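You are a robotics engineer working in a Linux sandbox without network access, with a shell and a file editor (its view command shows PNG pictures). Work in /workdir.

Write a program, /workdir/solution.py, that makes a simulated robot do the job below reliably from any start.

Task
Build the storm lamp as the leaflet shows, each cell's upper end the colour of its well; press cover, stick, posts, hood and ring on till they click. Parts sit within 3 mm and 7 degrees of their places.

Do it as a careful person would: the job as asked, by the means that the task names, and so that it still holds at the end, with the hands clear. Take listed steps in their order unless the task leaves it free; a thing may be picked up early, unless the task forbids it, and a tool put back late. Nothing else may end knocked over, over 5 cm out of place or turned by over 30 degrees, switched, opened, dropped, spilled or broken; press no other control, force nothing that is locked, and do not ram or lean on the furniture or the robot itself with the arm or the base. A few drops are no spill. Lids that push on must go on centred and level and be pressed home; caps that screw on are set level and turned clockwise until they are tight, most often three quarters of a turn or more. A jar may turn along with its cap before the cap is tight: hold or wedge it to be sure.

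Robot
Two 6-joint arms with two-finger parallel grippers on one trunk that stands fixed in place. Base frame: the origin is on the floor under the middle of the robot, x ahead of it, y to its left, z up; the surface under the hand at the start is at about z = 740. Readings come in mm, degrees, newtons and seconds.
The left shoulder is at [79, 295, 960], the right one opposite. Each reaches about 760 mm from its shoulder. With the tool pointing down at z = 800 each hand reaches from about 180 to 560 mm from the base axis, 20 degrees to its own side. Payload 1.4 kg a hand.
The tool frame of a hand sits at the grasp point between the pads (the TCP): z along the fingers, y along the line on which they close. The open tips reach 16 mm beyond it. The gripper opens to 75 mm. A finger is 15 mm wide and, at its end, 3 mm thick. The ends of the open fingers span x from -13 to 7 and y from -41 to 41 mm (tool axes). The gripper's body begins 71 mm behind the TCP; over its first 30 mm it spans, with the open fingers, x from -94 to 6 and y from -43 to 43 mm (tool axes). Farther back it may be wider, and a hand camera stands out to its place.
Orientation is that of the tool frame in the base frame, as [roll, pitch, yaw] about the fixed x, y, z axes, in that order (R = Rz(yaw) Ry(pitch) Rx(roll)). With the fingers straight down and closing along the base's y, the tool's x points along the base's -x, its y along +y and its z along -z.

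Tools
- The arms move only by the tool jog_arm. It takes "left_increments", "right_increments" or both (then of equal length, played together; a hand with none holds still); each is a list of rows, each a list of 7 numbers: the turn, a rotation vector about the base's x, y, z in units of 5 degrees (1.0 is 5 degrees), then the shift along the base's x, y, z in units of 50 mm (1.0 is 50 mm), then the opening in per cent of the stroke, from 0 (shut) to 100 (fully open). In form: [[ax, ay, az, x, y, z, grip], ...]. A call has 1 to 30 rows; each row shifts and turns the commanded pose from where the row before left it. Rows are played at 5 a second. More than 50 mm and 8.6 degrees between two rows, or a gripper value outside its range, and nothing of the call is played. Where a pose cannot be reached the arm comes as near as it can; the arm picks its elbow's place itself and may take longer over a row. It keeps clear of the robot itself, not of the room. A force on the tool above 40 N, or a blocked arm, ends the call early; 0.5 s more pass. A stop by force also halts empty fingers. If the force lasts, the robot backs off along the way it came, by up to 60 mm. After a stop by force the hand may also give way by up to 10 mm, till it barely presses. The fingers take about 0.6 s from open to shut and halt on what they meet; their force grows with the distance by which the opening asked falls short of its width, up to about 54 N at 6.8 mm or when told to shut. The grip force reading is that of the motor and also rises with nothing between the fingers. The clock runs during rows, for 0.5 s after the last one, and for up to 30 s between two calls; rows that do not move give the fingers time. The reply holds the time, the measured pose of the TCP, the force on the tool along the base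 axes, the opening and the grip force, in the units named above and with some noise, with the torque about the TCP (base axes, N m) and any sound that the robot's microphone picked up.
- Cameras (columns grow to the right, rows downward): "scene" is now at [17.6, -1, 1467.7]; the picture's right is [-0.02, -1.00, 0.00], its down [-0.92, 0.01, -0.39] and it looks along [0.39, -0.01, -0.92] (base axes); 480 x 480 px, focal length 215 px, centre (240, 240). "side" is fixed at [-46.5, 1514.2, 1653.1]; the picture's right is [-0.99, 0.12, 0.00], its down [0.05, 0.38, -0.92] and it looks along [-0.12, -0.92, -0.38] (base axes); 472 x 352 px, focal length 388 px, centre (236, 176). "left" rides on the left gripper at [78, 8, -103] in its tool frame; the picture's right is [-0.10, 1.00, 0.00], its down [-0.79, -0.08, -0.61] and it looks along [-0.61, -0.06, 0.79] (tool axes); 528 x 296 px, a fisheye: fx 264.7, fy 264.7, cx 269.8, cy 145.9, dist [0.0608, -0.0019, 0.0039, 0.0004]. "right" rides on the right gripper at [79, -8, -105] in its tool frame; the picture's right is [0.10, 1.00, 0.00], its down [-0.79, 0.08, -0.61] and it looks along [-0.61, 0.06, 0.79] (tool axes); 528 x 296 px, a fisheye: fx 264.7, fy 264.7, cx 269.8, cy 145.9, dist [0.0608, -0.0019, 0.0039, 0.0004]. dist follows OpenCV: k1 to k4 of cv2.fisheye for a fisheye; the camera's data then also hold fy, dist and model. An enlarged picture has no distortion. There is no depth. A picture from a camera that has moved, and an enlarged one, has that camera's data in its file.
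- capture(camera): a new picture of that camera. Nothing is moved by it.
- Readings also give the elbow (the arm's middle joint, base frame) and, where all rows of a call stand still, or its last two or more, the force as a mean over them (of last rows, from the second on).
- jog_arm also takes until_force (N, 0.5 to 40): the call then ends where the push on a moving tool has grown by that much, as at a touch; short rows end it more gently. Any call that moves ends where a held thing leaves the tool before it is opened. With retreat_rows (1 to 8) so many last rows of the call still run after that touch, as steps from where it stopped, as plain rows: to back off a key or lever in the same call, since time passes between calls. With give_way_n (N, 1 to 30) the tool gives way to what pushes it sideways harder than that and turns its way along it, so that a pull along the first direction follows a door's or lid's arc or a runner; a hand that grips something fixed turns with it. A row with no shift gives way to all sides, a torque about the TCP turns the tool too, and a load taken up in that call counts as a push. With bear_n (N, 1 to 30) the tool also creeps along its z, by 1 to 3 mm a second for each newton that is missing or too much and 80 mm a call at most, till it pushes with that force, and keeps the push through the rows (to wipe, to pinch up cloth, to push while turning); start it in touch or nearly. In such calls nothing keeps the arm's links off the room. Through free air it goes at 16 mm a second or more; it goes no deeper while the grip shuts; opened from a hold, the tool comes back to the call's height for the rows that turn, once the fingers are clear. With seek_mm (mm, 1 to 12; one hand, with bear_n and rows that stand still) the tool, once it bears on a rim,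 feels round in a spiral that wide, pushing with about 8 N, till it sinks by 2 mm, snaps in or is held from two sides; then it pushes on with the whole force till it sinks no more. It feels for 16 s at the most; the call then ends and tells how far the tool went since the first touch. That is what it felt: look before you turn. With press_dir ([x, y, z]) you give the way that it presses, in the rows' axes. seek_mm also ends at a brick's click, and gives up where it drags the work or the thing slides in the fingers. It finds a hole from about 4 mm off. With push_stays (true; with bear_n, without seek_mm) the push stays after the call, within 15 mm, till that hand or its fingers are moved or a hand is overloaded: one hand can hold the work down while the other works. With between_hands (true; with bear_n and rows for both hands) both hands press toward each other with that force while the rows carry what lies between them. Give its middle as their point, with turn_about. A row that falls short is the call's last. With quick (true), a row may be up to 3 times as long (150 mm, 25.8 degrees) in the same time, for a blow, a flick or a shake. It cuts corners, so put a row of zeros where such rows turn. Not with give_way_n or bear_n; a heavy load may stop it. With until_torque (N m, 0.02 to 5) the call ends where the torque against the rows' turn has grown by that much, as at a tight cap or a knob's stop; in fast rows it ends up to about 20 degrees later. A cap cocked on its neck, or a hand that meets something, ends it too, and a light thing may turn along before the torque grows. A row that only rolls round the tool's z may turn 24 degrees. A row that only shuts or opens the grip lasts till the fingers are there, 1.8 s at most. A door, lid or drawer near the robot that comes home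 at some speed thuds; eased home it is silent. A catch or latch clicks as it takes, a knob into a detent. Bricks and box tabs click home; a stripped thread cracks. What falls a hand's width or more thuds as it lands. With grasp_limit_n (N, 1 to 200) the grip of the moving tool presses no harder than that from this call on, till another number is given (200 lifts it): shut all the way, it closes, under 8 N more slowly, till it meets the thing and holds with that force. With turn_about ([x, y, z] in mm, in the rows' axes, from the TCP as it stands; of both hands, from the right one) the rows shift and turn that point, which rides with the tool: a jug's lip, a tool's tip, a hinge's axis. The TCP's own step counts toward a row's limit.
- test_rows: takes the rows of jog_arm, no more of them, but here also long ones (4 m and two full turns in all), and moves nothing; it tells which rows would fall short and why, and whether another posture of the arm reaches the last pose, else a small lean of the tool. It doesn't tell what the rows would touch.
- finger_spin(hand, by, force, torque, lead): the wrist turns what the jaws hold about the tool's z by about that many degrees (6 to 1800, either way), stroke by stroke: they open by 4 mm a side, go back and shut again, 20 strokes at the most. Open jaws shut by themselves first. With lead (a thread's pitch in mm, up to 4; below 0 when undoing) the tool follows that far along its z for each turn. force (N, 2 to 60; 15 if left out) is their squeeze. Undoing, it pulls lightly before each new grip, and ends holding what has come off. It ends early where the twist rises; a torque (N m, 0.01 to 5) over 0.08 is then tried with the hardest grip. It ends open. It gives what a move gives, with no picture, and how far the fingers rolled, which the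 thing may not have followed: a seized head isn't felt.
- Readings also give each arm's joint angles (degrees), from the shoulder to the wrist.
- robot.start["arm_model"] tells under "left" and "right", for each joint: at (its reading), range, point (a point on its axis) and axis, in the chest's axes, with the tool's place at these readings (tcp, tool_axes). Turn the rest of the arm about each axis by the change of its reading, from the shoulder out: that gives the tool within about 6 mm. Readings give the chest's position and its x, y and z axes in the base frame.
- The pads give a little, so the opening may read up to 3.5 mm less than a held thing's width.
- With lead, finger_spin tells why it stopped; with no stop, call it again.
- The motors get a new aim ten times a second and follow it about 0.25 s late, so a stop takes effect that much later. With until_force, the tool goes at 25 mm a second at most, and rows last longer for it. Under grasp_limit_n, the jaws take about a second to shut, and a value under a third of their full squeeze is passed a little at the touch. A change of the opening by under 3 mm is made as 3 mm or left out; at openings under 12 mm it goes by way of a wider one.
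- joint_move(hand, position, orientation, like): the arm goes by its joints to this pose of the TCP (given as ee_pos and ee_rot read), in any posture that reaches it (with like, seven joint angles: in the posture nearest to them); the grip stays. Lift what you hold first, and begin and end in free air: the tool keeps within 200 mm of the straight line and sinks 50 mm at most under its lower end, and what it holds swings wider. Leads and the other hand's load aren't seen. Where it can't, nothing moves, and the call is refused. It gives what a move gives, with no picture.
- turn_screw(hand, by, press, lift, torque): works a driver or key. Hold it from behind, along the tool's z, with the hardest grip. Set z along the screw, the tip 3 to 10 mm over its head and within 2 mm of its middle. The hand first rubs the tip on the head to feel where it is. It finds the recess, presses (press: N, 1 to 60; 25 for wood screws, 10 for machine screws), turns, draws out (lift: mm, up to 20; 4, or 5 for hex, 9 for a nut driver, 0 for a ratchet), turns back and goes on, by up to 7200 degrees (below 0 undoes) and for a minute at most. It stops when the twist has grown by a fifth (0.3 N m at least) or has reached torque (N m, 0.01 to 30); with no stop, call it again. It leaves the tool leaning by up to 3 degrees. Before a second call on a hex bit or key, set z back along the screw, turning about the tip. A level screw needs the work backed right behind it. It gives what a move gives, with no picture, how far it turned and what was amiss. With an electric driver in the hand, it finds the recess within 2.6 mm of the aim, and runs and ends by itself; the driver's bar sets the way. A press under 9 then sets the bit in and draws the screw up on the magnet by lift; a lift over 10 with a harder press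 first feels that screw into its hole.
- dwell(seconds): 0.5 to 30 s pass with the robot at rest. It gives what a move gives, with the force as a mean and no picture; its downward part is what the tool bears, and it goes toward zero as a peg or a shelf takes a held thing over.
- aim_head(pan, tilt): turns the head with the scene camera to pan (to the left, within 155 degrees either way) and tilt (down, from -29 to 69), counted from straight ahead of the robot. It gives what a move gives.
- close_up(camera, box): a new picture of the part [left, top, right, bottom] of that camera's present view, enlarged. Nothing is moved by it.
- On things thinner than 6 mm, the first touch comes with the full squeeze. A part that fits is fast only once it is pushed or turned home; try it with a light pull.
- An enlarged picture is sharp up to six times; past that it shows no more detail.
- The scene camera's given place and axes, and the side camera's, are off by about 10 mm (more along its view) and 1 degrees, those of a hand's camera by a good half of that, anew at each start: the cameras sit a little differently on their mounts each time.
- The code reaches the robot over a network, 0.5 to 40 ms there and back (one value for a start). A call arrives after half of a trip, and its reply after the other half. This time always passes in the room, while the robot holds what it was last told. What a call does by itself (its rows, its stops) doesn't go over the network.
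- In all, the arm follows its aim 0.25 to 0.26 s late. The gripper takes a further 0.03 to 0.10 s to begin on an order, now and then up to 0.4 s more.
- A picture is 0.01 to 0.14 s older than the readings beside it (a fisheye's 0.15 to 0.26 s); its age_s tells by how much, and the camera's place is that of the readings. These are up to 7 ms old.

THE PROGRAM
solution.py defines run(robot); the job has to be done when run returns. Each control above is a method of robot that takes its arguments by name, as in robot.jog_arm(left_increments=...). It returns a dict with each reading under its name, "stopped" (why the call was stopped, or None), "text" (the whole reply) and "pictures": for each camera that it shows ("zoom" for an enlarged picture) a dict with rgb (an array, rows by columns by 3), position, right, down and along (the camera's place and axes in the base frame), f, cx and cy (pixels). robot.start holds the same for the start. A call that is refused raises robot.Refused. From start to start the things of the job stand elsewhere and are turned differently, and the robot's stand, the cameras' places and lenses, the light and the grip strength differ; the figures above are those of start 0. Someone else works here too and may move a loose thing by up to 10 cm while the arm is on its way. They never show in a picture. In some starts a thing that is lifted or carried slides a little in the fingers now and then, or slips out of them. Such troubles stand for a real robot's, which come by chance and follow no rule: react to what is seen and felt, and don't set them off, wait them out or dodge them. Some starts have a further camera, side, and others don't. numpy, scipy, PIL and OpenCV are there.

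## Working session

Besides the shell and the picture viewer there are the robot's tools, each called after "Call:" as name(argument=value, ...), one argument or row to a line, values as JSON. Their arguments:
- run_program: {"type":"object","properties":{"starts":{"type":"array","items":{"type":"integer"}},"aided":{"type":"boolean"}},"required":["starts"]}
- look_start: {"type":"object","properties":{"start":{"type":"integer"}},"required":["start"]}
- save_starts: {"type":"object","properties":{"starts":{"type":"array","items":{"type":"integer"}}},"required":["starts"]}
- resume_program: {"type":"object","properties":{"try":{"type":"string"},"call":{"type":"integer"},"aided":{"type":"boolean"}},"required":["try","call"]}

Start 0 reads:
time: 0.0
left_ee_pos: [322.0, 230.1, 992.5]
left_ee_rot: [179.8, 0.1, 179.6]
left_contact_force: [-1.1, 0.8, -0.6]
left_torque: [-0.04, 0.0, 0.05]
left_width: 74.9
left_grasp_force: 0.0
left_joint angles: [13.0, 9.1, 0.0, 91.9, 79.0, 90.2, 12.7]
left_elbow: [120.0, 286.1, 1221.0]
right_ee_pos: [259.2, -82.7, 994.9]
right_ee_rot: [-179.9, 0.0, -179.2]
right_contact_force: [-0.5, -0.3, 0.1]
right_torque: [0.01, -0.01, 0.0]
right_width: 74.9
right_grasp_force: 0.1
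right_joint angles: [41.9, 12.0, 0.0, 87.9, 80.1, 90.1, 41.1]
right_elbow: [115.8, -250.2, 1218.0]
chest position: [-0.0, -0.1, 960.1]
chest axes: [[1.0, 0.0, 0.0], [0.0, 1.0, 0.0], [0.0, 0.0, 1.0]]
head pan, tilt: [-0.9, 67.3]
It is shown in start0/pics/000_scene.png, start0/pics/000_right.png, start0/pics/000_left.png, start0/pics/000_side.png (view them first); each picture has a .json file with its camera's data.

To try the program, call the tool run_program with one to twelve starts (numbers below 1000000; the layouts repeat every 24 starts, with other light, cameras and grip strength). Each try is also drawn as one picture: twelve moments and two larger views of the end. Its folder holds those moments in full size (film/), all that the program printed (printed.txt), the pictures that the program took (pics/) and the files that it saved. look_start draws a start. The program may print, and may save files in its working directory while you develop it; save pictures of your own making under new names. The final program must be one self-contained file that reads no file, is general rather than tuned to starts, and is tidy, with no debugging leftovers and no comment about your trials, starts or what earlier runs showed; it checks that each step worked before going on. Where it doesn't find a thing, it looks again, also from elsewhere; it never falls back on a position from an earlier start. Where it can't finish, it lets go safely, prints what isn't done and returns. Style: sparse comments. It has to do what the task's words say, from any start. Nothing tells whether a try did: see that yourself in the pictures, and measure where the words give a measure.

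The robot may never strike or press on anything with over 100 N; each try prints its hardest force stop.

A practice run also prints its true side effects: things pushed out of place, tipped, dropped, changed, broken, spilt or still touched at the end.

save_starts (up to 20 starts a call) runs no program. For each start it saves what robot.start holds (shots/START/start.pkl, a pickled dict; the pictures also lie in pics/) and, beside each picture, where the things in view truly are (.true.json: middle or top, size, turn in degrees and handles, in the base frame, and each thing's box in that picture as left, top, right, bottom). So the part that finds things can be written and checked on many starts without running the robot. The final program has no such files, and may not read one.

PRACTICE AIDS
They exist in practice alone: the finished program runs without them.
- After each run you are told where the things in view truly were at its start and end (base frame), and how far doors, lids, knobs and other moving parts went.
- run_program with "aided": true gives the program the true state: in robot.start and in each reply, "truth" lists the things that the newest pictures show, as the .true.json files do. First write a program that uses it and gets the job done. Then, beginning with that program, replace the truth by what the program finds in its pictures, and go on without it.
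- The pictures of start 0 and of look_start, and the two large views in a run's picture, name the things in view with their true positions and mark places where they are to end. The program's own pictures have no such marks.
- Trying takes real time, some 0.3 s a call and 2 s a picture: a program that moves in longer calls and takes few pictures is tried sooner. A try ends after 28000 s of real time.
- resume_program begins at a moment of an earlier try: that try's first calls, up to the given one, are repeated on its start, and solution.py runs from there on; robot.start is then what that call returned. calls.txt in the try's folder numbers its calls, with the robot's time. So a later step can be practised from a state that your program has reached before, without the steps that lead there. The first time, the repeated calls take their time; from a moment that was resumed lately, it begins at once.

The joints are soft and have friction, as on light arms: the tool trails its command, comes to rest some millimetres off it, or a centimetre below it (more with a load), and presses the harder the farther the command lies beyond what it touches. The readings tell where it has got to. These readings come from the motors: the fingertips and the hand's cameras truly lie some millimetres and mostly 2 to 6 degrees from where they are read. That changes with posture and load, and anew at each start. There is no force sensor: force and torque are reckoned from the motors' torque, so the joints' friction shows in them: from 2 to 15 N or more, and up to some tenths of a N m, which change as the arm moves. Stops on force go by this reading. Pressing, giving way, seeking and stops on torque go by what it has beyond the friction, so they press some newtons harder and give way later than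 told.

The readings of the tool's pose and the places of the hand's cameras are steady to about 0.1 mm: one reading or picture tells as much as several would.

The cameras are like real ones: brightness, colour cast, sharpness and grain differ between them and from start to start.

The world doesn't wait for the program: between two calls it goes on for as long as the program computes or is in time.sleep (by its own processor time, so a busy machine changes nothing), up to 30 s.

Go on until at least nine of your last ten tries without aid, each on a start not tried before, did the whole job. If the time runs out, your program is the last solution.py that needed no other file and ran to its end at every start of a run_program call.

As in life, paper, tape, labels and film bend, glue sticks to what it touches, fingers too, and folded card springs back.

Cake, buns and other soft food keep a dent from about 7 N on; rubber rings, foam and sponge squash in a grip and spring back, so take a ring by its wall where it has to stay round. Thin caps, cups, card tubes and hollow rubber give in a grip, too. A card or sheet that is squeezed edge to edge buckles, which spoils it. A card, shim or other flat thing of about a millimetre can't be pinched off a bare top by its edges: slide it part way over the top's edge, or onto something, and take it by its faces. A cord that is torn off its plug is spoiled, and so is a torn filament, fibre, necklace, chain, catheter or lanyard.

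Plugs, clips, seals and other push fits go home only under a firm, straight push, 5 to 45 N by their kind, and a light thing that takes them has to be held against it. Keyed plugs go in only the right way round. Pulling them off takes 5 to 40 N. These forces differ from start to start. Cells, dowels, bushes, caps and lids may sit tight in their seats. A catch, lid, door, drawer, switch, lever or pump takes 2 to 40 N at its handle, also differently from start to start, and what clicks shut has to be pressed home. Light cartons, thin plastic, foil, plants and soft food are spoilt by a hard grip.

```bash
cd /workdir; ls -laR . | head -50; cat start0/pics/*.json; nproc; free -g; python3 -V; pip list 2>/dev/null
```

```text
.:
total 16
drwxr-xr-x  4 agent agent 4096 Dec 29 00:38 .
drwxr-xr-x 22 root  root  4096 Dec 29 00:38 ..
drwxr-xr-x  2 agent agent 4096 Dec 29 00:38 pics
drwxr-xr-x  3 agent agent 4096 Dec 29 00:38 start0

./pics:
total 8
drwxr-xr-x 2 agent agent 4096 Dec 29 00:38 .
drwxr-xr-x 4 agent agent 4096 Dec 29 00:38 ..

./start0:
total 12
drwxr-xr-x 3 agent agent 4096 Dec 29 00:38 .
drwxr-xr-x 4 agent agent 4096 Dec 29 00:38 ..
drwxr-xr-x 2 agent agent 4096 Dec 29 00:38 pics

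./start0/pics:
total 1200
drwxr-xr-x 2 agent agent   4096 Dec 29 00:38 .
drwxr-xr-x 3 agent agent   4096 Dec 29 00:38 ..
-rw-r--r-- 1 agent agent    273 Jan  1  1970 000_left.json
-rw-r--r-- 1 agent agent 256353 Jan  1  1970 000_left.png
-rw-r--r-- 1 agent agent    272 Jan  1  1970 000_right.json
-rw-r--r-- 1 agent agent 237631 Jan  1  1970 000_right.png
-rw-r--r-- 1 agent agent    195 Jan  1  1970 000_scene.json
-rw-r--r-- 1 agent agent 412379 Jan  1  1970 000_scene.png
-rw-r--r-- 1 agent agent    197 Jan  1  1970 000_side.json
-rw-r--r-- 1 agent agent 290101 Jan  1  1970 000_side.png
{"position": [243.5, 237.2, 1095.3], "right": [0.1027, 0.9947, 0.0031], "down": [0.7861, -0.0831, 0.6125], "along": [0.6095, -0.0604, -0.7905], "f": 264.7, "cx": 269.8, "cy": 145.9, "fy": 264.7, "dist": [0.0608, -0.0019, 0.0039, 0.0004], "model": "fisheye", "age_s": 0.174}{"position": [179.4, -91.8, 1099.8], "right": [-0.1124, 0.9937, -0.0014], "down": [0.7867, 0.0899, 0.6108], "along": [0.607, 0.0675, -0.7918], "f": 264.7, "cx": 269.8, "cy": 145.9, "fy": 264.7, "dist": [0.0608, -0.0019, 0.0039, 0.0004], "model": "fisheye", "age_s": 0.225}{"position": [17.6, -1.0, 1467.7], "right": [-0.0161, -0.9999, 0.0], "down": [-0.9225, 0.0148, -0.3857], "along": [0.3856, -0.0062, -0.9226], "f": 214.6, "cx": 240.0, "cy": 240.0, "age_s": 0.092}{"position": [-46.5, 1514.2, 1653.1], "right": [-0.9922, 0.1249, 0.0], "down": [0.0476, 0.3782, -0.9245], "along": [-0.1155, -0.9173, -0.3812], "f": 388.2, "cx": 236.0, "cy": 176.0, "age_s": 0.085}2
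               total        used        free      shared  buff/cache   available
Mem:               3           0           3           0           0           3
Swap:              0           0           0
Python 3.13.15
```

View /workdir/start0/pics/000_scene.png

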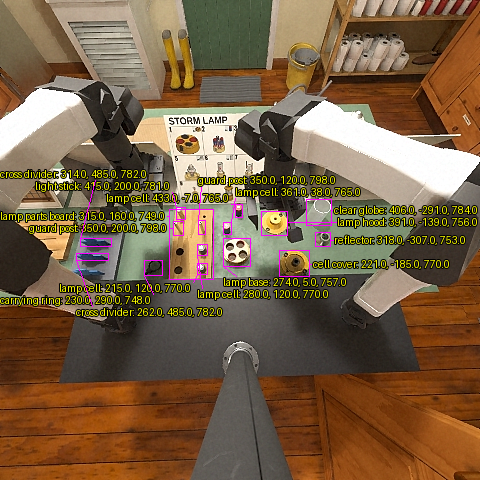

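View /workdir/start0/pics/000_right.png

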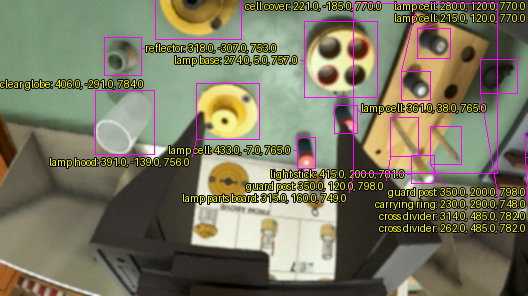

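View /workdir/start0/pics/000_left.png

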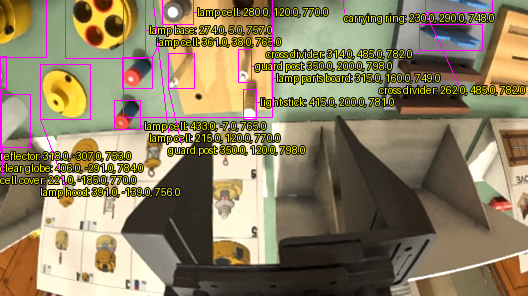

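View /workdir/start0/pics/000_side.png

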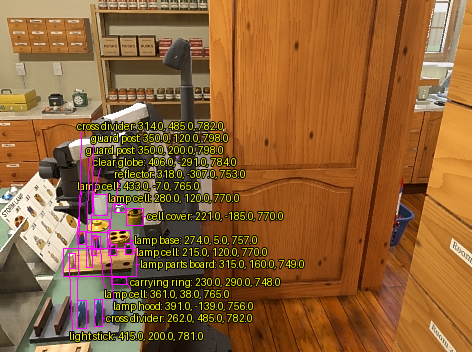

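Call:
save_starts(
  starts=[0,1,2,3,4,5,6,7,8,9,10,11],
)

```text
shots/0: start.pkl, pics/000_scene.true.json, pics/000_right.true.json, pics/000_left.true.json, pics/000_side.true.json
shots/1: start.pkl, pics/000_scene.true.json, pics/000_right.true.json, pics/000_left.true.json, pics/000_side.true.json
shots/2: start.pkl, pics/000_scene.true.json, pics/000_right.true.json, pics/000_left.true.json, pics/000_side.true.json
shots/3: start.pkl, pics/000_scene.true.json, pics/000_right.true.json, pics/000_left.true.json, pics/000_side.true.json
shots/4: start.pkl, pics/000_scene.true.json, pics/000_right.true.json, pics/000_left.true.json, pics/000_side.true.json
shots/5: start.pkl, pics/000_scene.true.json, pics/000_right.true.json, pics/000_left.true.json, pics/000_side.true.json
shots/6: start.pkl, pics/000_scene.true.json, pics/000_right.true.json, pics/000_left.true.json, pics/000_side.true.json
shots/7: start.pkl, pics/000_scene.true.json, pics/000_right.true.json, pics/000_left.true.json, pics/000_side.true.json
shots/8: start.pkl, pics/000_scene.true.json, pics/000_right.true.json, pics/000_left.true.json, pics/000_side.true.json
shots/9: start.pkl, pics/000_scene.true.json, pics/000_right.true.json, pics/000_left.true.json, pics/000_side.true.json
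shots/10: start.pkl, pics/000_scene.true.json, pics/000_right.true.json, pics/000_left.true.json, pics/000_side.true.json
shots/11: start.pkl, pics/000_scene.true.json, pics/000_right.true.json, pics/000_left.true.json, pics/000_side.true.json
```

```bash
cd /workdir; ls -R shots | head -30; cat shots/0/pics/*scene*.true.json; python3 -c "
import numpy, scipy, cv2, PIL; print(numpy.__version__, scipy.__version__, cv2.__version__, PIL.__version__)
import pickle
d=pickle.load(open('shots/0/start.pkl','rb'))
for k,v in d.items():
    if k!='pictures': print(k, v)
for k,v in d['pictures'].items(): print(k, {a:(b if a!='rgb' else b.shape) for a,b in v.items()})
"; which gcc g++ cc; python3 -c "import torch"; python3 -c "import sklearn"; python3 -c "import matplotlib"; python3 -c "import numba"
```

```text
shots:
0
1
10
11
2
3
4
5
6
7
8
9

shots/0:
pics
start.pkl

shots/0/pics:
000_left.json
000_left.png
000_left.true.json
000_right.json
000_right.png
000_right.true.json
000_scene.json
000_scene.png
000_scene.true.json
000_side.json
000_side.png
{"time_s": 0.0, "things": [{"name": "lamp base", "centre": [274.0, 5.0, 757.0], "size": [92.0, 94.0, 34.0], "yaw": 101.0, "tilt": 0, "foot_top_z": [740.0, 774.0], "box": [223, 238, 250, 266]}, {"name": "lamp cell", "centre": [433.0, -7.0, 765.0], "size": [26.0, 26.0, 50.0], "yaw": -90.0, "tilt": 0, "foot_top_z": [740.0, 790.0], "box": [235, 204, 242, 217]}, {"name": "lamp cell", "centre": [361.0, 38.0, 765.0], "size": [26.0, 26.0, 50.0], "yaw": 112.0, "tilt": 0, "foot_top_z": [740.0, 790.0], "box": [223, 222, 231, 234]}, {"name": "lamp cell", "centre": [215.0, 120.0, 770.0], "size": [26.0, 26.0, 50.0], "yaw": 90.0, "tilt": 180, "foot_top_z": [745.0, 795.0], "box": [197, 263, 207, 274]}, {"name": "lamp cell", "centre": [280.0, 120.0,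 770.0], "size": [26.0, 26.0, 50.0], "yaw": 90.0, "tilt": 180, "foot_top_z": [745.0, 795.0], "box": [197, 244, 207, 255]}, {"name": "reflector", "centre": [318.0, -307.0, 753.0], "size": [49.0, 49.0, 26.0], "yaw": 77.0, "tilt": 0, "foot_top_z": [740.0, 766.0], "box": [315, 232, 330, 246]}, {"name": "clear globe", "centre": [406.0, -291.0, 784.0], "size": [57.0, 57.0, 89.0], "yaw": -83.0, "tilt": 0, "foot_top_z": [740.0, 829.0], "box": [306, 199, 331, 225]}, {"name": "cell cover", "centre": [221.0, -185.0, 770.0], "size": [92.0, 92.0, 60.0], "yaw": -137.0, "tilt": 0, "foot_top_z": [740.0, 800.0], "box": [279, 250, 309, 276]}, {"name": "light stick", "centre": [415.0, 200.0, 781.0], "size": [16.0, 16.0, 70.0], "yaw": -90.0, "tilt": 0, "foot_top_z": [746.0, 816.0], "box": [176, 207, 185, 219]}, {"name": "guard post", "centre": [350.0, 200.0, 798.0], "size": [10.0, 10.0, 98.0], "yaw": -90.0, "tilt": 0, "foot_top_z": [749.0, 847.0], "box": [173, 221, 183, 235]}, {"name": "guard post", "centre": [350.0, 120.0, 798.0], "size": [10.0, 10.0, 98.0], "yaw": -90.0, "tilt": 0, "foot_top_z": [749.0, 847.0], "box": [198, 220, 205, 234]}, {"name": "lamp hood", "centre": [391.0, -139.0, 756.0], "size": [95.0, 96.0, 32.0], "yaw": -43.0, "tilt": 0, "foot_top_z": [740.0, 772.0], "box": [261, 211, 287, 235]}, {"name": "carrying ring", "centre": [230.0, 290.0, 748.0], "size": [46.0, 20.0, 65.0], "yaw": 51.0, "tilt": 101, "foot_top_z": [731.0, 766.0], "box": [144, 260, 162, 275]}, {"name": "lamp parts board", "centre": [315.0, 160.0, 749.0], "size": [140.0, 260.0, 18.0], "yaw": -90.0, "tilt": 0, "foot_top_z": [740.0, 758.0], "box": [169, 209, 213, 279]}, {"name": "cross divider", "centre": [314.0, 485.0, 782.0], "size": [81.0, 4.0, 72.0], "yaw": -90.0, "tilt": 0, "foot_top_z": [746.0, 818.0],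 "box": [80, 238, 111, 246]}, {"name": "cross divider", "centre": [262.0, 485.0, 782.0], "size": [81.0, 4.0, 72.0], "yaw": -90.0, "tilt": 0, "foot_top_z": [746.0, 818.0], "box": [76, 253, 108, 260]}]}2.3.5 1.16.1 4.12.0 12.3.0
stopped None
text time: 0.0
left_ee_pos: [322.0, 230.1, 992.5]
left_ee_rot: [179.8, 0.1, 179.6]
left_contact_force: [-1.1, 0.8, -0.6]
left_torque: [-0.04, 0.0, 0.05]
left_width: 74.9
left_grasp_force: 0.0
left_joint angles: [13.0, 9.1, 0.0, 91.9, 79.0, 90.2, 12.7]
left_elbow: [120.0, 286.1, 1221.0]
right_ee_pos: [259.2, -82.7, 994.9]
right_ee_rot: [-179.9, 0.0, -179.2]
right_contact_force: [-0.5, -0.3, 0.1]
right_torque: [0.01, -0.01, 0.0]
right_width: 74.9
right_grasp_force: 0.1
right_joint angles: [41.9, 12.0, 0.0, 87.9, 80.1, 90.1, 41.1]
right_elbow: [115.8, -250.2, 1218.0]
chest position: [-0.0, -0.1, 960.1]
chest axes: [[1.0, 0.0, 0.0], [0.0, 1.0, 0.0], [0.0, 0.0, 1.0]]
head pan, tilt: [-0.9, 67.3]
time 0.0
left_ee_pos [322.0, 230.1, 992.5]
left_ee_rot [179.8, 0.1, 179.6]
left_contact_force [-1.1, 0.8, -0.6]
left_torque [-0.04, 0.0, 0.05]
left_width 74.9
left_grasp_force 0.0
left_joint angles [13.0, 9.1, 0.0, 91.9, 79.0, 90.2, 12.7]
left_elbow [120.0, 286.1, 1221.0]
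right_ee_pos [259.2, -82.7, 994.9]
right_ee_rot [-179.9, 0.0, -179.2]
right_contact_force [-0.5, -0.3, 0.1]
right_torque [0.01, -0.01, 0.0]
right_width 74.9
right_grasp_force 0.1
right_joint angles [41.9, 12.0, 0.0, 87.9, 80.1, 90.1, 41.1]
right_elbow [115.8, -250.2, 1218.0]
chest position [-0.0, -0.1, 960.1]
chest axes [[1.0, 0.0, 0.0], [0.0, 1.0, 0.0], [0.0, 0.0, 1.0]]
head pan, tilt [-0.9, 67.3]
arm_model {'left': {'at': [13.02, 9.08, 0.0, 91.9, 78.96, 90.22, 12.67], 'range': [[-148.0, 173.0], [-88.0, 118.0], [0.0, 0.0], [2.0, 175.0], [-88.0, 88.0], [2.0, 178.0], [-118.0, 118.0]], 'point': [[60.0, 300.0, -40.9], [79.5, 295.5, 0.0], [79.5, 295.5, 0.0], [120.1, 286.1, 260.7], [365.5, 229.3, 272.9], [404.1, 220.4, 199.0], [365.7, 229.4, 163.7]], 'axis': [[0.0, 0.0, -1.0], [0.2253, 0.9743, 0.0], [0.0, 0.0, 0.0], [0.2253, 0.9743, 0.0], [0.2253, 0.9743, 0.0], [0.9743, -0.2253, 0.0012], [-0.002, -0.0035, 1.0]], 'slides': [False, False, False, False, False, False, False], 'tcp': [322.0, 230.2, 32.6], 'tool_axes': [[-1.0, 0.0061, -0.002], [0.0061, 1.0, 0.0035], [0.002, 0.0035, -1.0]]}, 'right': {'at': [41.9, 11.99, 0.0, 87.92, 80.11, 90.05, 41.09], 'range': [[-148.0, 173.0], [-88.0, 118.0], [0.0, 0.0], [2.0, 175.0], [-88.0, 88.0], [2.0, 178.0], [-118.0, 118.0]], 'point': [[60.0, -300.0, -40.9], [74.9, -286.6, 0.0], [74.9, -286.6, 0.0], [115.7, -250.0, 258.2], [303.0, -81.9, 275.1], [332.4, -55.6, 201.1], [303.0, -82.0, 165.8]], 'axis': [[0.0, 0.0, 1.0], [-0.6678, 0.7443, 0.0], [0.0, 0.0, 0.0], [-0.6678, 0.7443, 0.0], [-0.6678, 0.7443, 0.0], [-0.7443, -0.6678, 0.0005], [0.0002, -0.001, -1.0]], 'slides': [False, False, False, False, False, False, False], 'tcp': [259.1, -82.7, 34.8], 'tool_axes': [[-0.9999, -0.0141, -0.0002], [-0.0141, 0.9999, -0.001], [0.0002, -0.001, -1.0]]}}
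scene {'position': array([ 1.7600e+01, -1.0000e+00,  1.4677e+03]), 'right': array([-0.0161, -0.9999,  0.    ]), 'down': array([-0.9225,  0.0148, -0.3857]), 'along': array([ 0.3856, -0.0062, -0.9226]), 'f': 214.6, 'cx': 240.0, 'cy': 240.0, 'age_s': 0.092, 'rgb': (480, 480, 3)}
right {'position': array([ 179.4,  -91.8, 1099.8]), 'right': array([-0.1124,  0.9937, -0.0014]), 'down': array([0.7867, 0.0899, 0.6108]), 'along': array([ 0.607 ,  0.0675, -0.7918]), 'f': 264.7, 'cx': 269.8, 'cy': 145.9, 'fy': 264.7, 'dist': array([ 0.0608, -0.0019,  0.0039,  0.0004]), 'model': 'fisheye', 'age_s': 0.225, 'rgb': (296, 528, 3)}
left {'position': array([ 243.5,  237.2, 1095.3]), 'right': array([0.1027, 0.9947, 0.0031]), 'down': array([ 0.7861, -0.0831,  0.6125]), 'along': array([ 0.6095, -0.0604, -0.7905]), 'f': 264.7, 'cx': 269.8, 'cy': 145.9, 'fy': 264.7, 'dist': array([ 0.0608, -0.0019,  0.0039,  0.0004]), 'model': 'fisheye', 'age_s': 0.174, 'rgb': (296, 528, 3)}
side {'position': array([ -46.5, 1514.2, 1653.1]), 'right': array([-0.9922,  0.1249,  0.    ]), 'down': array([ 0.0476,  0.3782, -0.9245]), 'along': array([-0.1155, -0.9173, -0.3812]), 'f': 388.2, 'cx': 236.0, 'cy': 176.0, 'age_s': 0.085, 'rgb': (352, 472, 3)}which: no gcc in (/usr/local/sbin:/usr/local/bin:/usr/sbin:/usr/bin:/sbin:/bin)
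which: no g++ in (/usr/local/sbin:/usr/local/bin:/usr/sbin:/usr/bin:/sbin:/bin)
which: no cc in (/usr/local/sbin:/usr/local/bin:/usr/sbin:/usr/bin:/sbin:/bin)
Traceback (most recent call last):
  File "<string>", line 1, in <module>
    import torch
ModuleNotFoundError: No module named 'torch'
Traceback (most recent call last):
  File "<string>", line 1, in <module>
    import sklearn
ModuleNotFoundError: No module named 'sklearn'
Traceback (most recent call last):
  File "<string>", line 1, in <module>
    import matplotlib
ModuleNotFoundError: No module named 'matplotlib'
Traceback (most recent call last):
  File "<string>", line 1, in <module>
    import numba
ModuleNotFoundError: No module named 'numba'
```

Call:
save_starts(
  starts=[12,13,14,15,16,17,18,19,20,21,22,23],
)

```text
shots/12: start.pkl, pics/000_scene.true.json, pics/000_right.true.json, pics/000_left.true.json, pics/000_side.true.json
shots/13: start.pkl, pics/000_scene.true.json, pics/000_right.true.json, pics/000_left.true.json, pics/000_side.true.json
shots/14: start.pkl, pics/000_scene.true.json, pics/000_right.true.json, pics/000_left.true.json, pics/000_side.true.json
shots/15: start.pkl, pics/000_scene.true.json, pics/000_right.true.json, pics/000_left.true.json, pics/000_side.true.json
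shots/16: start.pkl, pics/000_scene.true.json, pics/000_right.true.json, pics/000_left.true.json, pics/000_side.true.json
shots/17: start.pkl, pics/000_scene.true.json, pics/000_right.true.json, pics/000_left.true.json, pics/000_side.true.json
shots/18: start.pkl, pics/000_scene.true.json, pics/000_right.true.json, pics/000_left.true.json, pics/000_side.true.json
shots/19: start.pkl, pics/000_scene.true.json, pics/000_right.true.json, pics/000_left.true.json, pics/000_side.true.json
shots/20: start.pkl, pics/000_scene.true.json, pics/000_right.true.json, pics/000_left.true.json, pics/000_side.true.json
shots/21: start.pkl, pics/000_scene.true.json, pics/000_right.true.json, pics/000_left.true.json, pics/000_side.true.json
shots/22: start.pkl, pics/000_scene.true.json, pics/000_right.true.json, pics/000_left.true.json, pics/000_side.true.json
shots/23: start.pkl, pics/000_scene.true.json, pics/000_right.true.json, pics/000_left.true.json, pics/000_side.true.json
```

```bash
cd /workdir; cat > solution.py <<'E'
import numpy as np, pickle
def run(robot):
    r=robot.jog_arm(left_increments=[[0,0,0,-0.1,0.6,0.2,100]]*6, right_increments=[[0,0,0,0.1,-1,0.2,100]]*6)
    print(r['text']); print(r['pictures'].keys())
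    r=robot.capture(camera='scene')
    print(r['text'])
    for box in ([160,105,270,215],[160,110,215,165],[210,110,265,165],[160,150,215,205],[210,150,265,205],[140,190,240,290],[215,190,335,290]):
        r=robot.close_up(camera='scene',box=box)
        print(r['text'], {k:(v if k!='rgb' else v.shape) for k,v in r['pictures']['zoom'].items()})
E
```

```text
(no output)
```

Call:
run_program(
  starts=[0],
)

```text
start 0: the program crashed; ended at 0 s after 1 calls; force stops 0; side effects: none; picture: runs/003_start0/film.png
truly, at the start (base frame, mm): lamp base middle [274.0, 5.0, 757.0], turned 101.0 degrees; lamp cell middle [433.0, -7.0, 765.0], turned -90.0 degrees; lamp cell middle [361.0, 38.0, 765.0], turned 112.0 degrees; lamp cell middle [215.0, 120.0, 770.0], turned 90.0 degrees; lamp cell middle [280.0, 120.0, 770.0], turned 90.0 degrees; reflector middle [318.0, -307.0, 753.0], turned 77.0 degrees; clear globe middle [406.0, -291.0, 784.0], turned -83.0 degrees; cell cover middle [221.0, -185.0, 770.0], turned -137.0 degrees; light stick middle [415.0, 200.0, 781.0], turned -90.0 degrees; guard post middle [350.0, 200.0, 798.0], turned -90.0 degrees; guard post middle [350.0, 120.0, 798.0], turned -90.0 degrees; lamp hood middle [391.0, -139.0, 756.0], turned -43.0 degrees; carrying ring middle [230.0, 290.0, 748.0], turned 51.0 degrees; lamp parts board middle [315.0, 160.0, 749.0], turned -90.0 degrees; cross divider middle [314.0, 485.0, 782.0], turned -90.0 degrees; cross divider middle [262.0, 485.0, 782.0], turned -90.0 degrees
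truly, at the end (base frame, mm): lamp base middle [274.0, 5.0, 757.0], turned 101.0 degrees; lamp cell middle [433.0, -7.0, 765.0], turned -90.0 degrees; lamp cell middle [361.0, 38.0, 765.0], turned 112.0 degrees; lamp cell middle [215.0, 120.0, 770.0], turned 90.0 degrees; lamp cell middle [280.0, 120.0, 770.0], turned 90.0 degrees; reflector middle [318.0, -307.0, 753.0], turned 77.0 degrees; clear globe middle [406.0, -291.0, 784.0], turned -83.0 degrees; cell cover middle [221.0, -185.0, 770.0], turned -137.0 degrees; light stick middle [415.0, 200.0, 781.0], turned -90.0 degrees; guard post middle [350.0, 200.0, 798.0], turned -90.0 degrees; guard post middle [350.0, 120.0, 798.0], turned -90.0 degrees; lamp hood middle [391.0, -139.0, 756.0], turned -43.0 degrees; carrying ring middle [230.0, 290.0, 748.0], turned 51.0 degrees; lamp parts board middle [315.0, 160.0, 749.0], turned -90.0 degrees; cross divider middle [314.0, 485.0, 782.0], turned -90.0 degrees; cross divider middle [262.0, 485.0, 782.0], turned -90.0 degrees
Traceback (most recent call last):
  File "solution.py", line 3, in run
    r=robot.jog_arm(left_increments=[[0,0,0,-0.1,0.6,0.2,100]]*6, right_increments=[[0,0,0,0.1,-1,0.2,100]]*6)
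Refused: row 1 steps farther than a row can; nothing moved
```

```bash
cd /workdir; cat > solution.py <<'E'
import numpy as np, pickle
def run(robot):
    r=robot.jog_arm(left_increments=[[0,0,0,-0.1,0.6,0.2,100]]*6, right_increments=[[0,0,0,0.1,-0.9,0.2,100]]*6)
    print(r['text']); print(r['pictures'].keys())
    r=robot.capture(camera='scene')
    print(r['text'])
    for box in ([160,105,270,215],[160,110,215,165],[210,110,265,165],[160,150,215,205],[210,150,265,205],[140,190,240,290],[215,190,335,290]):
        r=robot.close_up(camera='scene',box=box)
        print(r['text'], {k:(v if k!='rgb' else v.shape) for k,v in r['pictures']['zoom'].items()})
E
python3 - <<'E'
import json,glob,pickle
for s in range(24):
    th={}
    allt=[]
    for f in glob.glob(f'/workdir/shots/{s}/pics/*.true.json'):
        for t in json.load(open(f))['things']:
            k=(t['name'],tuple(t['centre']))
            th[k]=t
    d=pickle.load(open(f'/workdir/shots/{s}/start.pkl','rb'))
    print('---',s,list(d['pictures']),d['left_ee_pos'],d['right_ee_pos'],d['head pan, tilt'],d['chest position'],d['pictures']['scene']['f'])
    for k in sorted(th):
        t=th[k]; print('  ',t['name'],[int(x) for x in t['centre']],[int(x) for x in t['size']],int(t['yaw']),t['tilt'],end=';')
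    print()
E
```

```text
--- 0 ['scene', 'right', 'left', 'side'] [322.0, 230.1, 992.5] [259.2, -82.7, 994.9] [-0.9, 67.3] [-0.0, -0.1, 960.1] 214.6
   carrying ring [230, 290, 748] [46, 20, 65] 51 101;   cell cover [221, -185, 770] [92, 92, 60] -137 0;   clear globe [406, -291, 784] [57, 57, 89] -83 0;   cross divider [262, 485, 782] [81, 4, 72] -90 0;   cross divider [314, 485, 782] [81, 4, 72] -90 0;   guard post [350, 120, 798] [10, 10, 98] -90 0;   guard post [350, 200, 798] [10, 10, 98] -90 0;   lamp base [274, 5, 757] [92, 94, 34] 101 0;   lamp cell [215, 120, 770] [26, 26, 50] 90 180;   lamp cell [280, 120, 770] [26, 26, 50] 90 180;   lamp cell [361, 38, 765] [26, 26, 50] 112 0;   lamp cell [433, -7, 765] [26, 26, 50] -90 0;   lamp hood [391, -139, 756] [95, 96, 32] -43 0;   lamp parts board [315, 160, 749] [140, 260, 18] -90 0;   light stick [415, 200, 781] [16, 16, 70] -90 0;   reflector [318, -307, 753] [49, 49, 26] 77 0;Traceback (most recent call last):
  File "<stdin>", line 10, in <module>
KeyError: 'head pan, tilt'
```

Call:
run_program(
  starts=[0],
)

```text
start 0: the program ran to its end; ended at 2 s after 9 calls; force stops 0; side effects: none; picture: runs/004_start0/film.png
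truly, at the start (base frame, mm): lamp base middle [274.0, 5.0, 757.0], turned 101.0 degrees; lamp cell middle [433.0, -7.0, 765.0], turned -90.0 degrees; lamp cell middle [361.0, 38.0, 765.0], turned 112.0 degrees; lamp cell middle [215.0, 120.0, 770.0], turned 90.0 degrees; lamp cell middle [280.0, 120.0, 770.0], turned 90.0 degrees; reflector middle [318.0, -307.0, 753.0], turned 77.0 degrees; clear globe middle [406.0, -291.0, 784.0], turned -83.0 degrees; cell cover middle [221.0, -185.0, 770.0], turned -137.0 degrees; light stick middle [415.0, 200.0, 781.0], turned -90.0 degrees; guard post middle [350.0, 200.0, 798.0], turned -90.0 degrees; guard post middle [350.0, 120.0, 798.0], turned -90.0 degrees; lamp hood middle [391.0, -139.0, 756.0], turned -43.0 degrees; carrying ring middle [230.0, 290.0, 748.0], turned 51.0 degrees; lamp parts board middle [315.0, 160.0, 749.0], turned -90.0 degrees; cross divider middle [314.0, 485.0, 782.0], turned -90.0 degrees; cross divider middle [262.0, 485.0, 782.0], turned -90.0 degrees
truly, at the end (base frame, mm): lamp base middle [274.0, 5.0, 757.0], turned 101.0 degrees; lamp cell middle [433.0, -7.0, 765.0], turned -90.0 degrees; lamp cell middle [361.0, 38.0, 765.0], turned 112.0 degrees; lamp cell middle [215.0, 120.0, 770.0], turned 90.0 degrees; lamp cell middle [280.0, 120.0, 770.0], turned 90.0 degrees; reflector middle [318.0, -307.0, 753.0], turned 77.0 degrees; clear globe middle [406.0, -291.0, 784.0], turned -83.0 degrees; cell cover middle [221.0, -185.0, 770.0], turned -137.0 degrees; light stick middle [415.0, 200.0, 781.0], turned -90.0 degrees; guard post middle [350.0, 200.0, 798.0], turned -90.0 degrees; guard post middle [350.0, 120.0, 798.0], turned -90.0 degrees; lamp hood middle [391.0, -139.0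, 756.0], turned -43.0 degrees; carrying ring middle [230.0, 290.0, 748.0], turned 51.0 degrees; cross divider middle [314.0, 485.0, 782.0], turned -90.0 degrees; cross divider middle [262.0, 485.0, 782.0], turned -90.0 degrees; short mould wall middle [370.0, 485.0, 771.0], turned -90.0 degrees
eft joints allow a turn about the tool's z of: [110.0, -140.0]
right joints allow a turn about the tool's z of: [70.0, -80.0]
chest position: [-0.0, -0.1, 960.1]
chest axes: [[1.0, 0.0, 0.0], [0.0, 1.0, 0.0], [0.0, 0.0, 1.0]]
head pan, tilt: [-0.9, 67.3]
dict_keys([])
taken
4.36 times; it has an f, cx and cy of its own {'position': array([ 1.7600e+01, -1.0000e+00,  1.4677e+03]), 'right': array([-0.0161, -0.9999,  0.    ]), 'down': array([-0.9225,  0.0148, -0.3857]), 'along': array([ 0.3856, -0.0062, -0.9226]), 'f': 936.2, 'cx': 349.1, 'cy': 589.1, 'age_s': 0.076, 'rgb': (480, 480, 3)}
8.73 times; it has an f, cx and cy of its own {'position': array([ 1.7600e+01, -1.0000e+00,  1.4677e+03]), 'right': array([-0.0161, -0.9999,  0.    ]), 'down': array([-0.9225,  0.0148, -0.3857]), 'along': array([ 0.3856, -0.0062, -0.9226]), 'f': 1872.5, 'cx': 698.2, 'cy': 1134.5, 'age_s': 0.073, 'rgb': (480, 480, 3)}
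8.73 times; it has an f, cx and cy of its own {'position': array([ 1.7600e+01, -1.0000e+00,  1.4677e+03]), 'right': array([-0.0161, -0.9999,  0.    ]), 'down': array([-0.9225,  0.0149, -0.3857]), 'along': array([ 0.3856, -0.0062, -0.9226]), 'f': 1872.5, 'cx': 261.8, 'cy': 1134.5, 'age_s': 0.079, 'rgb': (480, 480, 3)}
8.73 times; it has an f, cx and cy of its own {'position': array([ 1.7600e+01, -1.0000e+00,  1.4677e+03]), 'right': array([-0.0161, -0.9999,  0.    ]), 'down': array([-0.9225,  0.0149, -0.3857]), 'along': array([ 0.3856, -0.0062, -0.9226]), 'f': 1872.5, 'cx': 698.2, 'cy': 785.5, 'age_s': 0.066, 'rgb': (480, 480, 3)}
8.73 times; it has an f, cx and cy of its own {'position': array([ 1.7600e+01, -1.0000e+00,  1.4677e+03]), 'right': array([-0.0161, -0.9999,  0.    ]), 'down': array([-0.9225,  0.0148, -0.3857]), 'along': array([ 0.3856, -0.0062, -0.9226]), 'f': 1872.5, 'cx': 261.8, 'cy': 785.5, 'age_s': 0.073, 'rgb': (480, 480, 3)}
4.80 times; it has an f, cx and cy of its own {'position': array([ 1.7600e+01, -1.0000e+00,  1.4677e+03]), 'right': array([-0.0161, -0.9999,  0.    ]), 'down': array([-0.9225,  0.0148, -0.3857]), 'along': array([ 0.3856, -0.0062, -0.9226]), 'f': 1029.9, 'cx': 480.0, 'cy': 240.0, 'age_s': 0.07, 'rgb': (480, 480, 3)}
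4.00 times; it has an f, cx and cy of its own {'position': array([ 1.7600e+01, -1.0000e+00,  1.4677e+03]), 'right': array([-0.0161, -0.9999,  0.    ]), 'down': array([-0.9225,  0.0148, -0.3857]), 'along': array([ 0.3856, -0.0062, -0.9226]), 'f': 858.2, 'cx': 100.0, 'cy': 240.0, 'age_s': 0.077, 'rgb': (480, 480, 3)}
```

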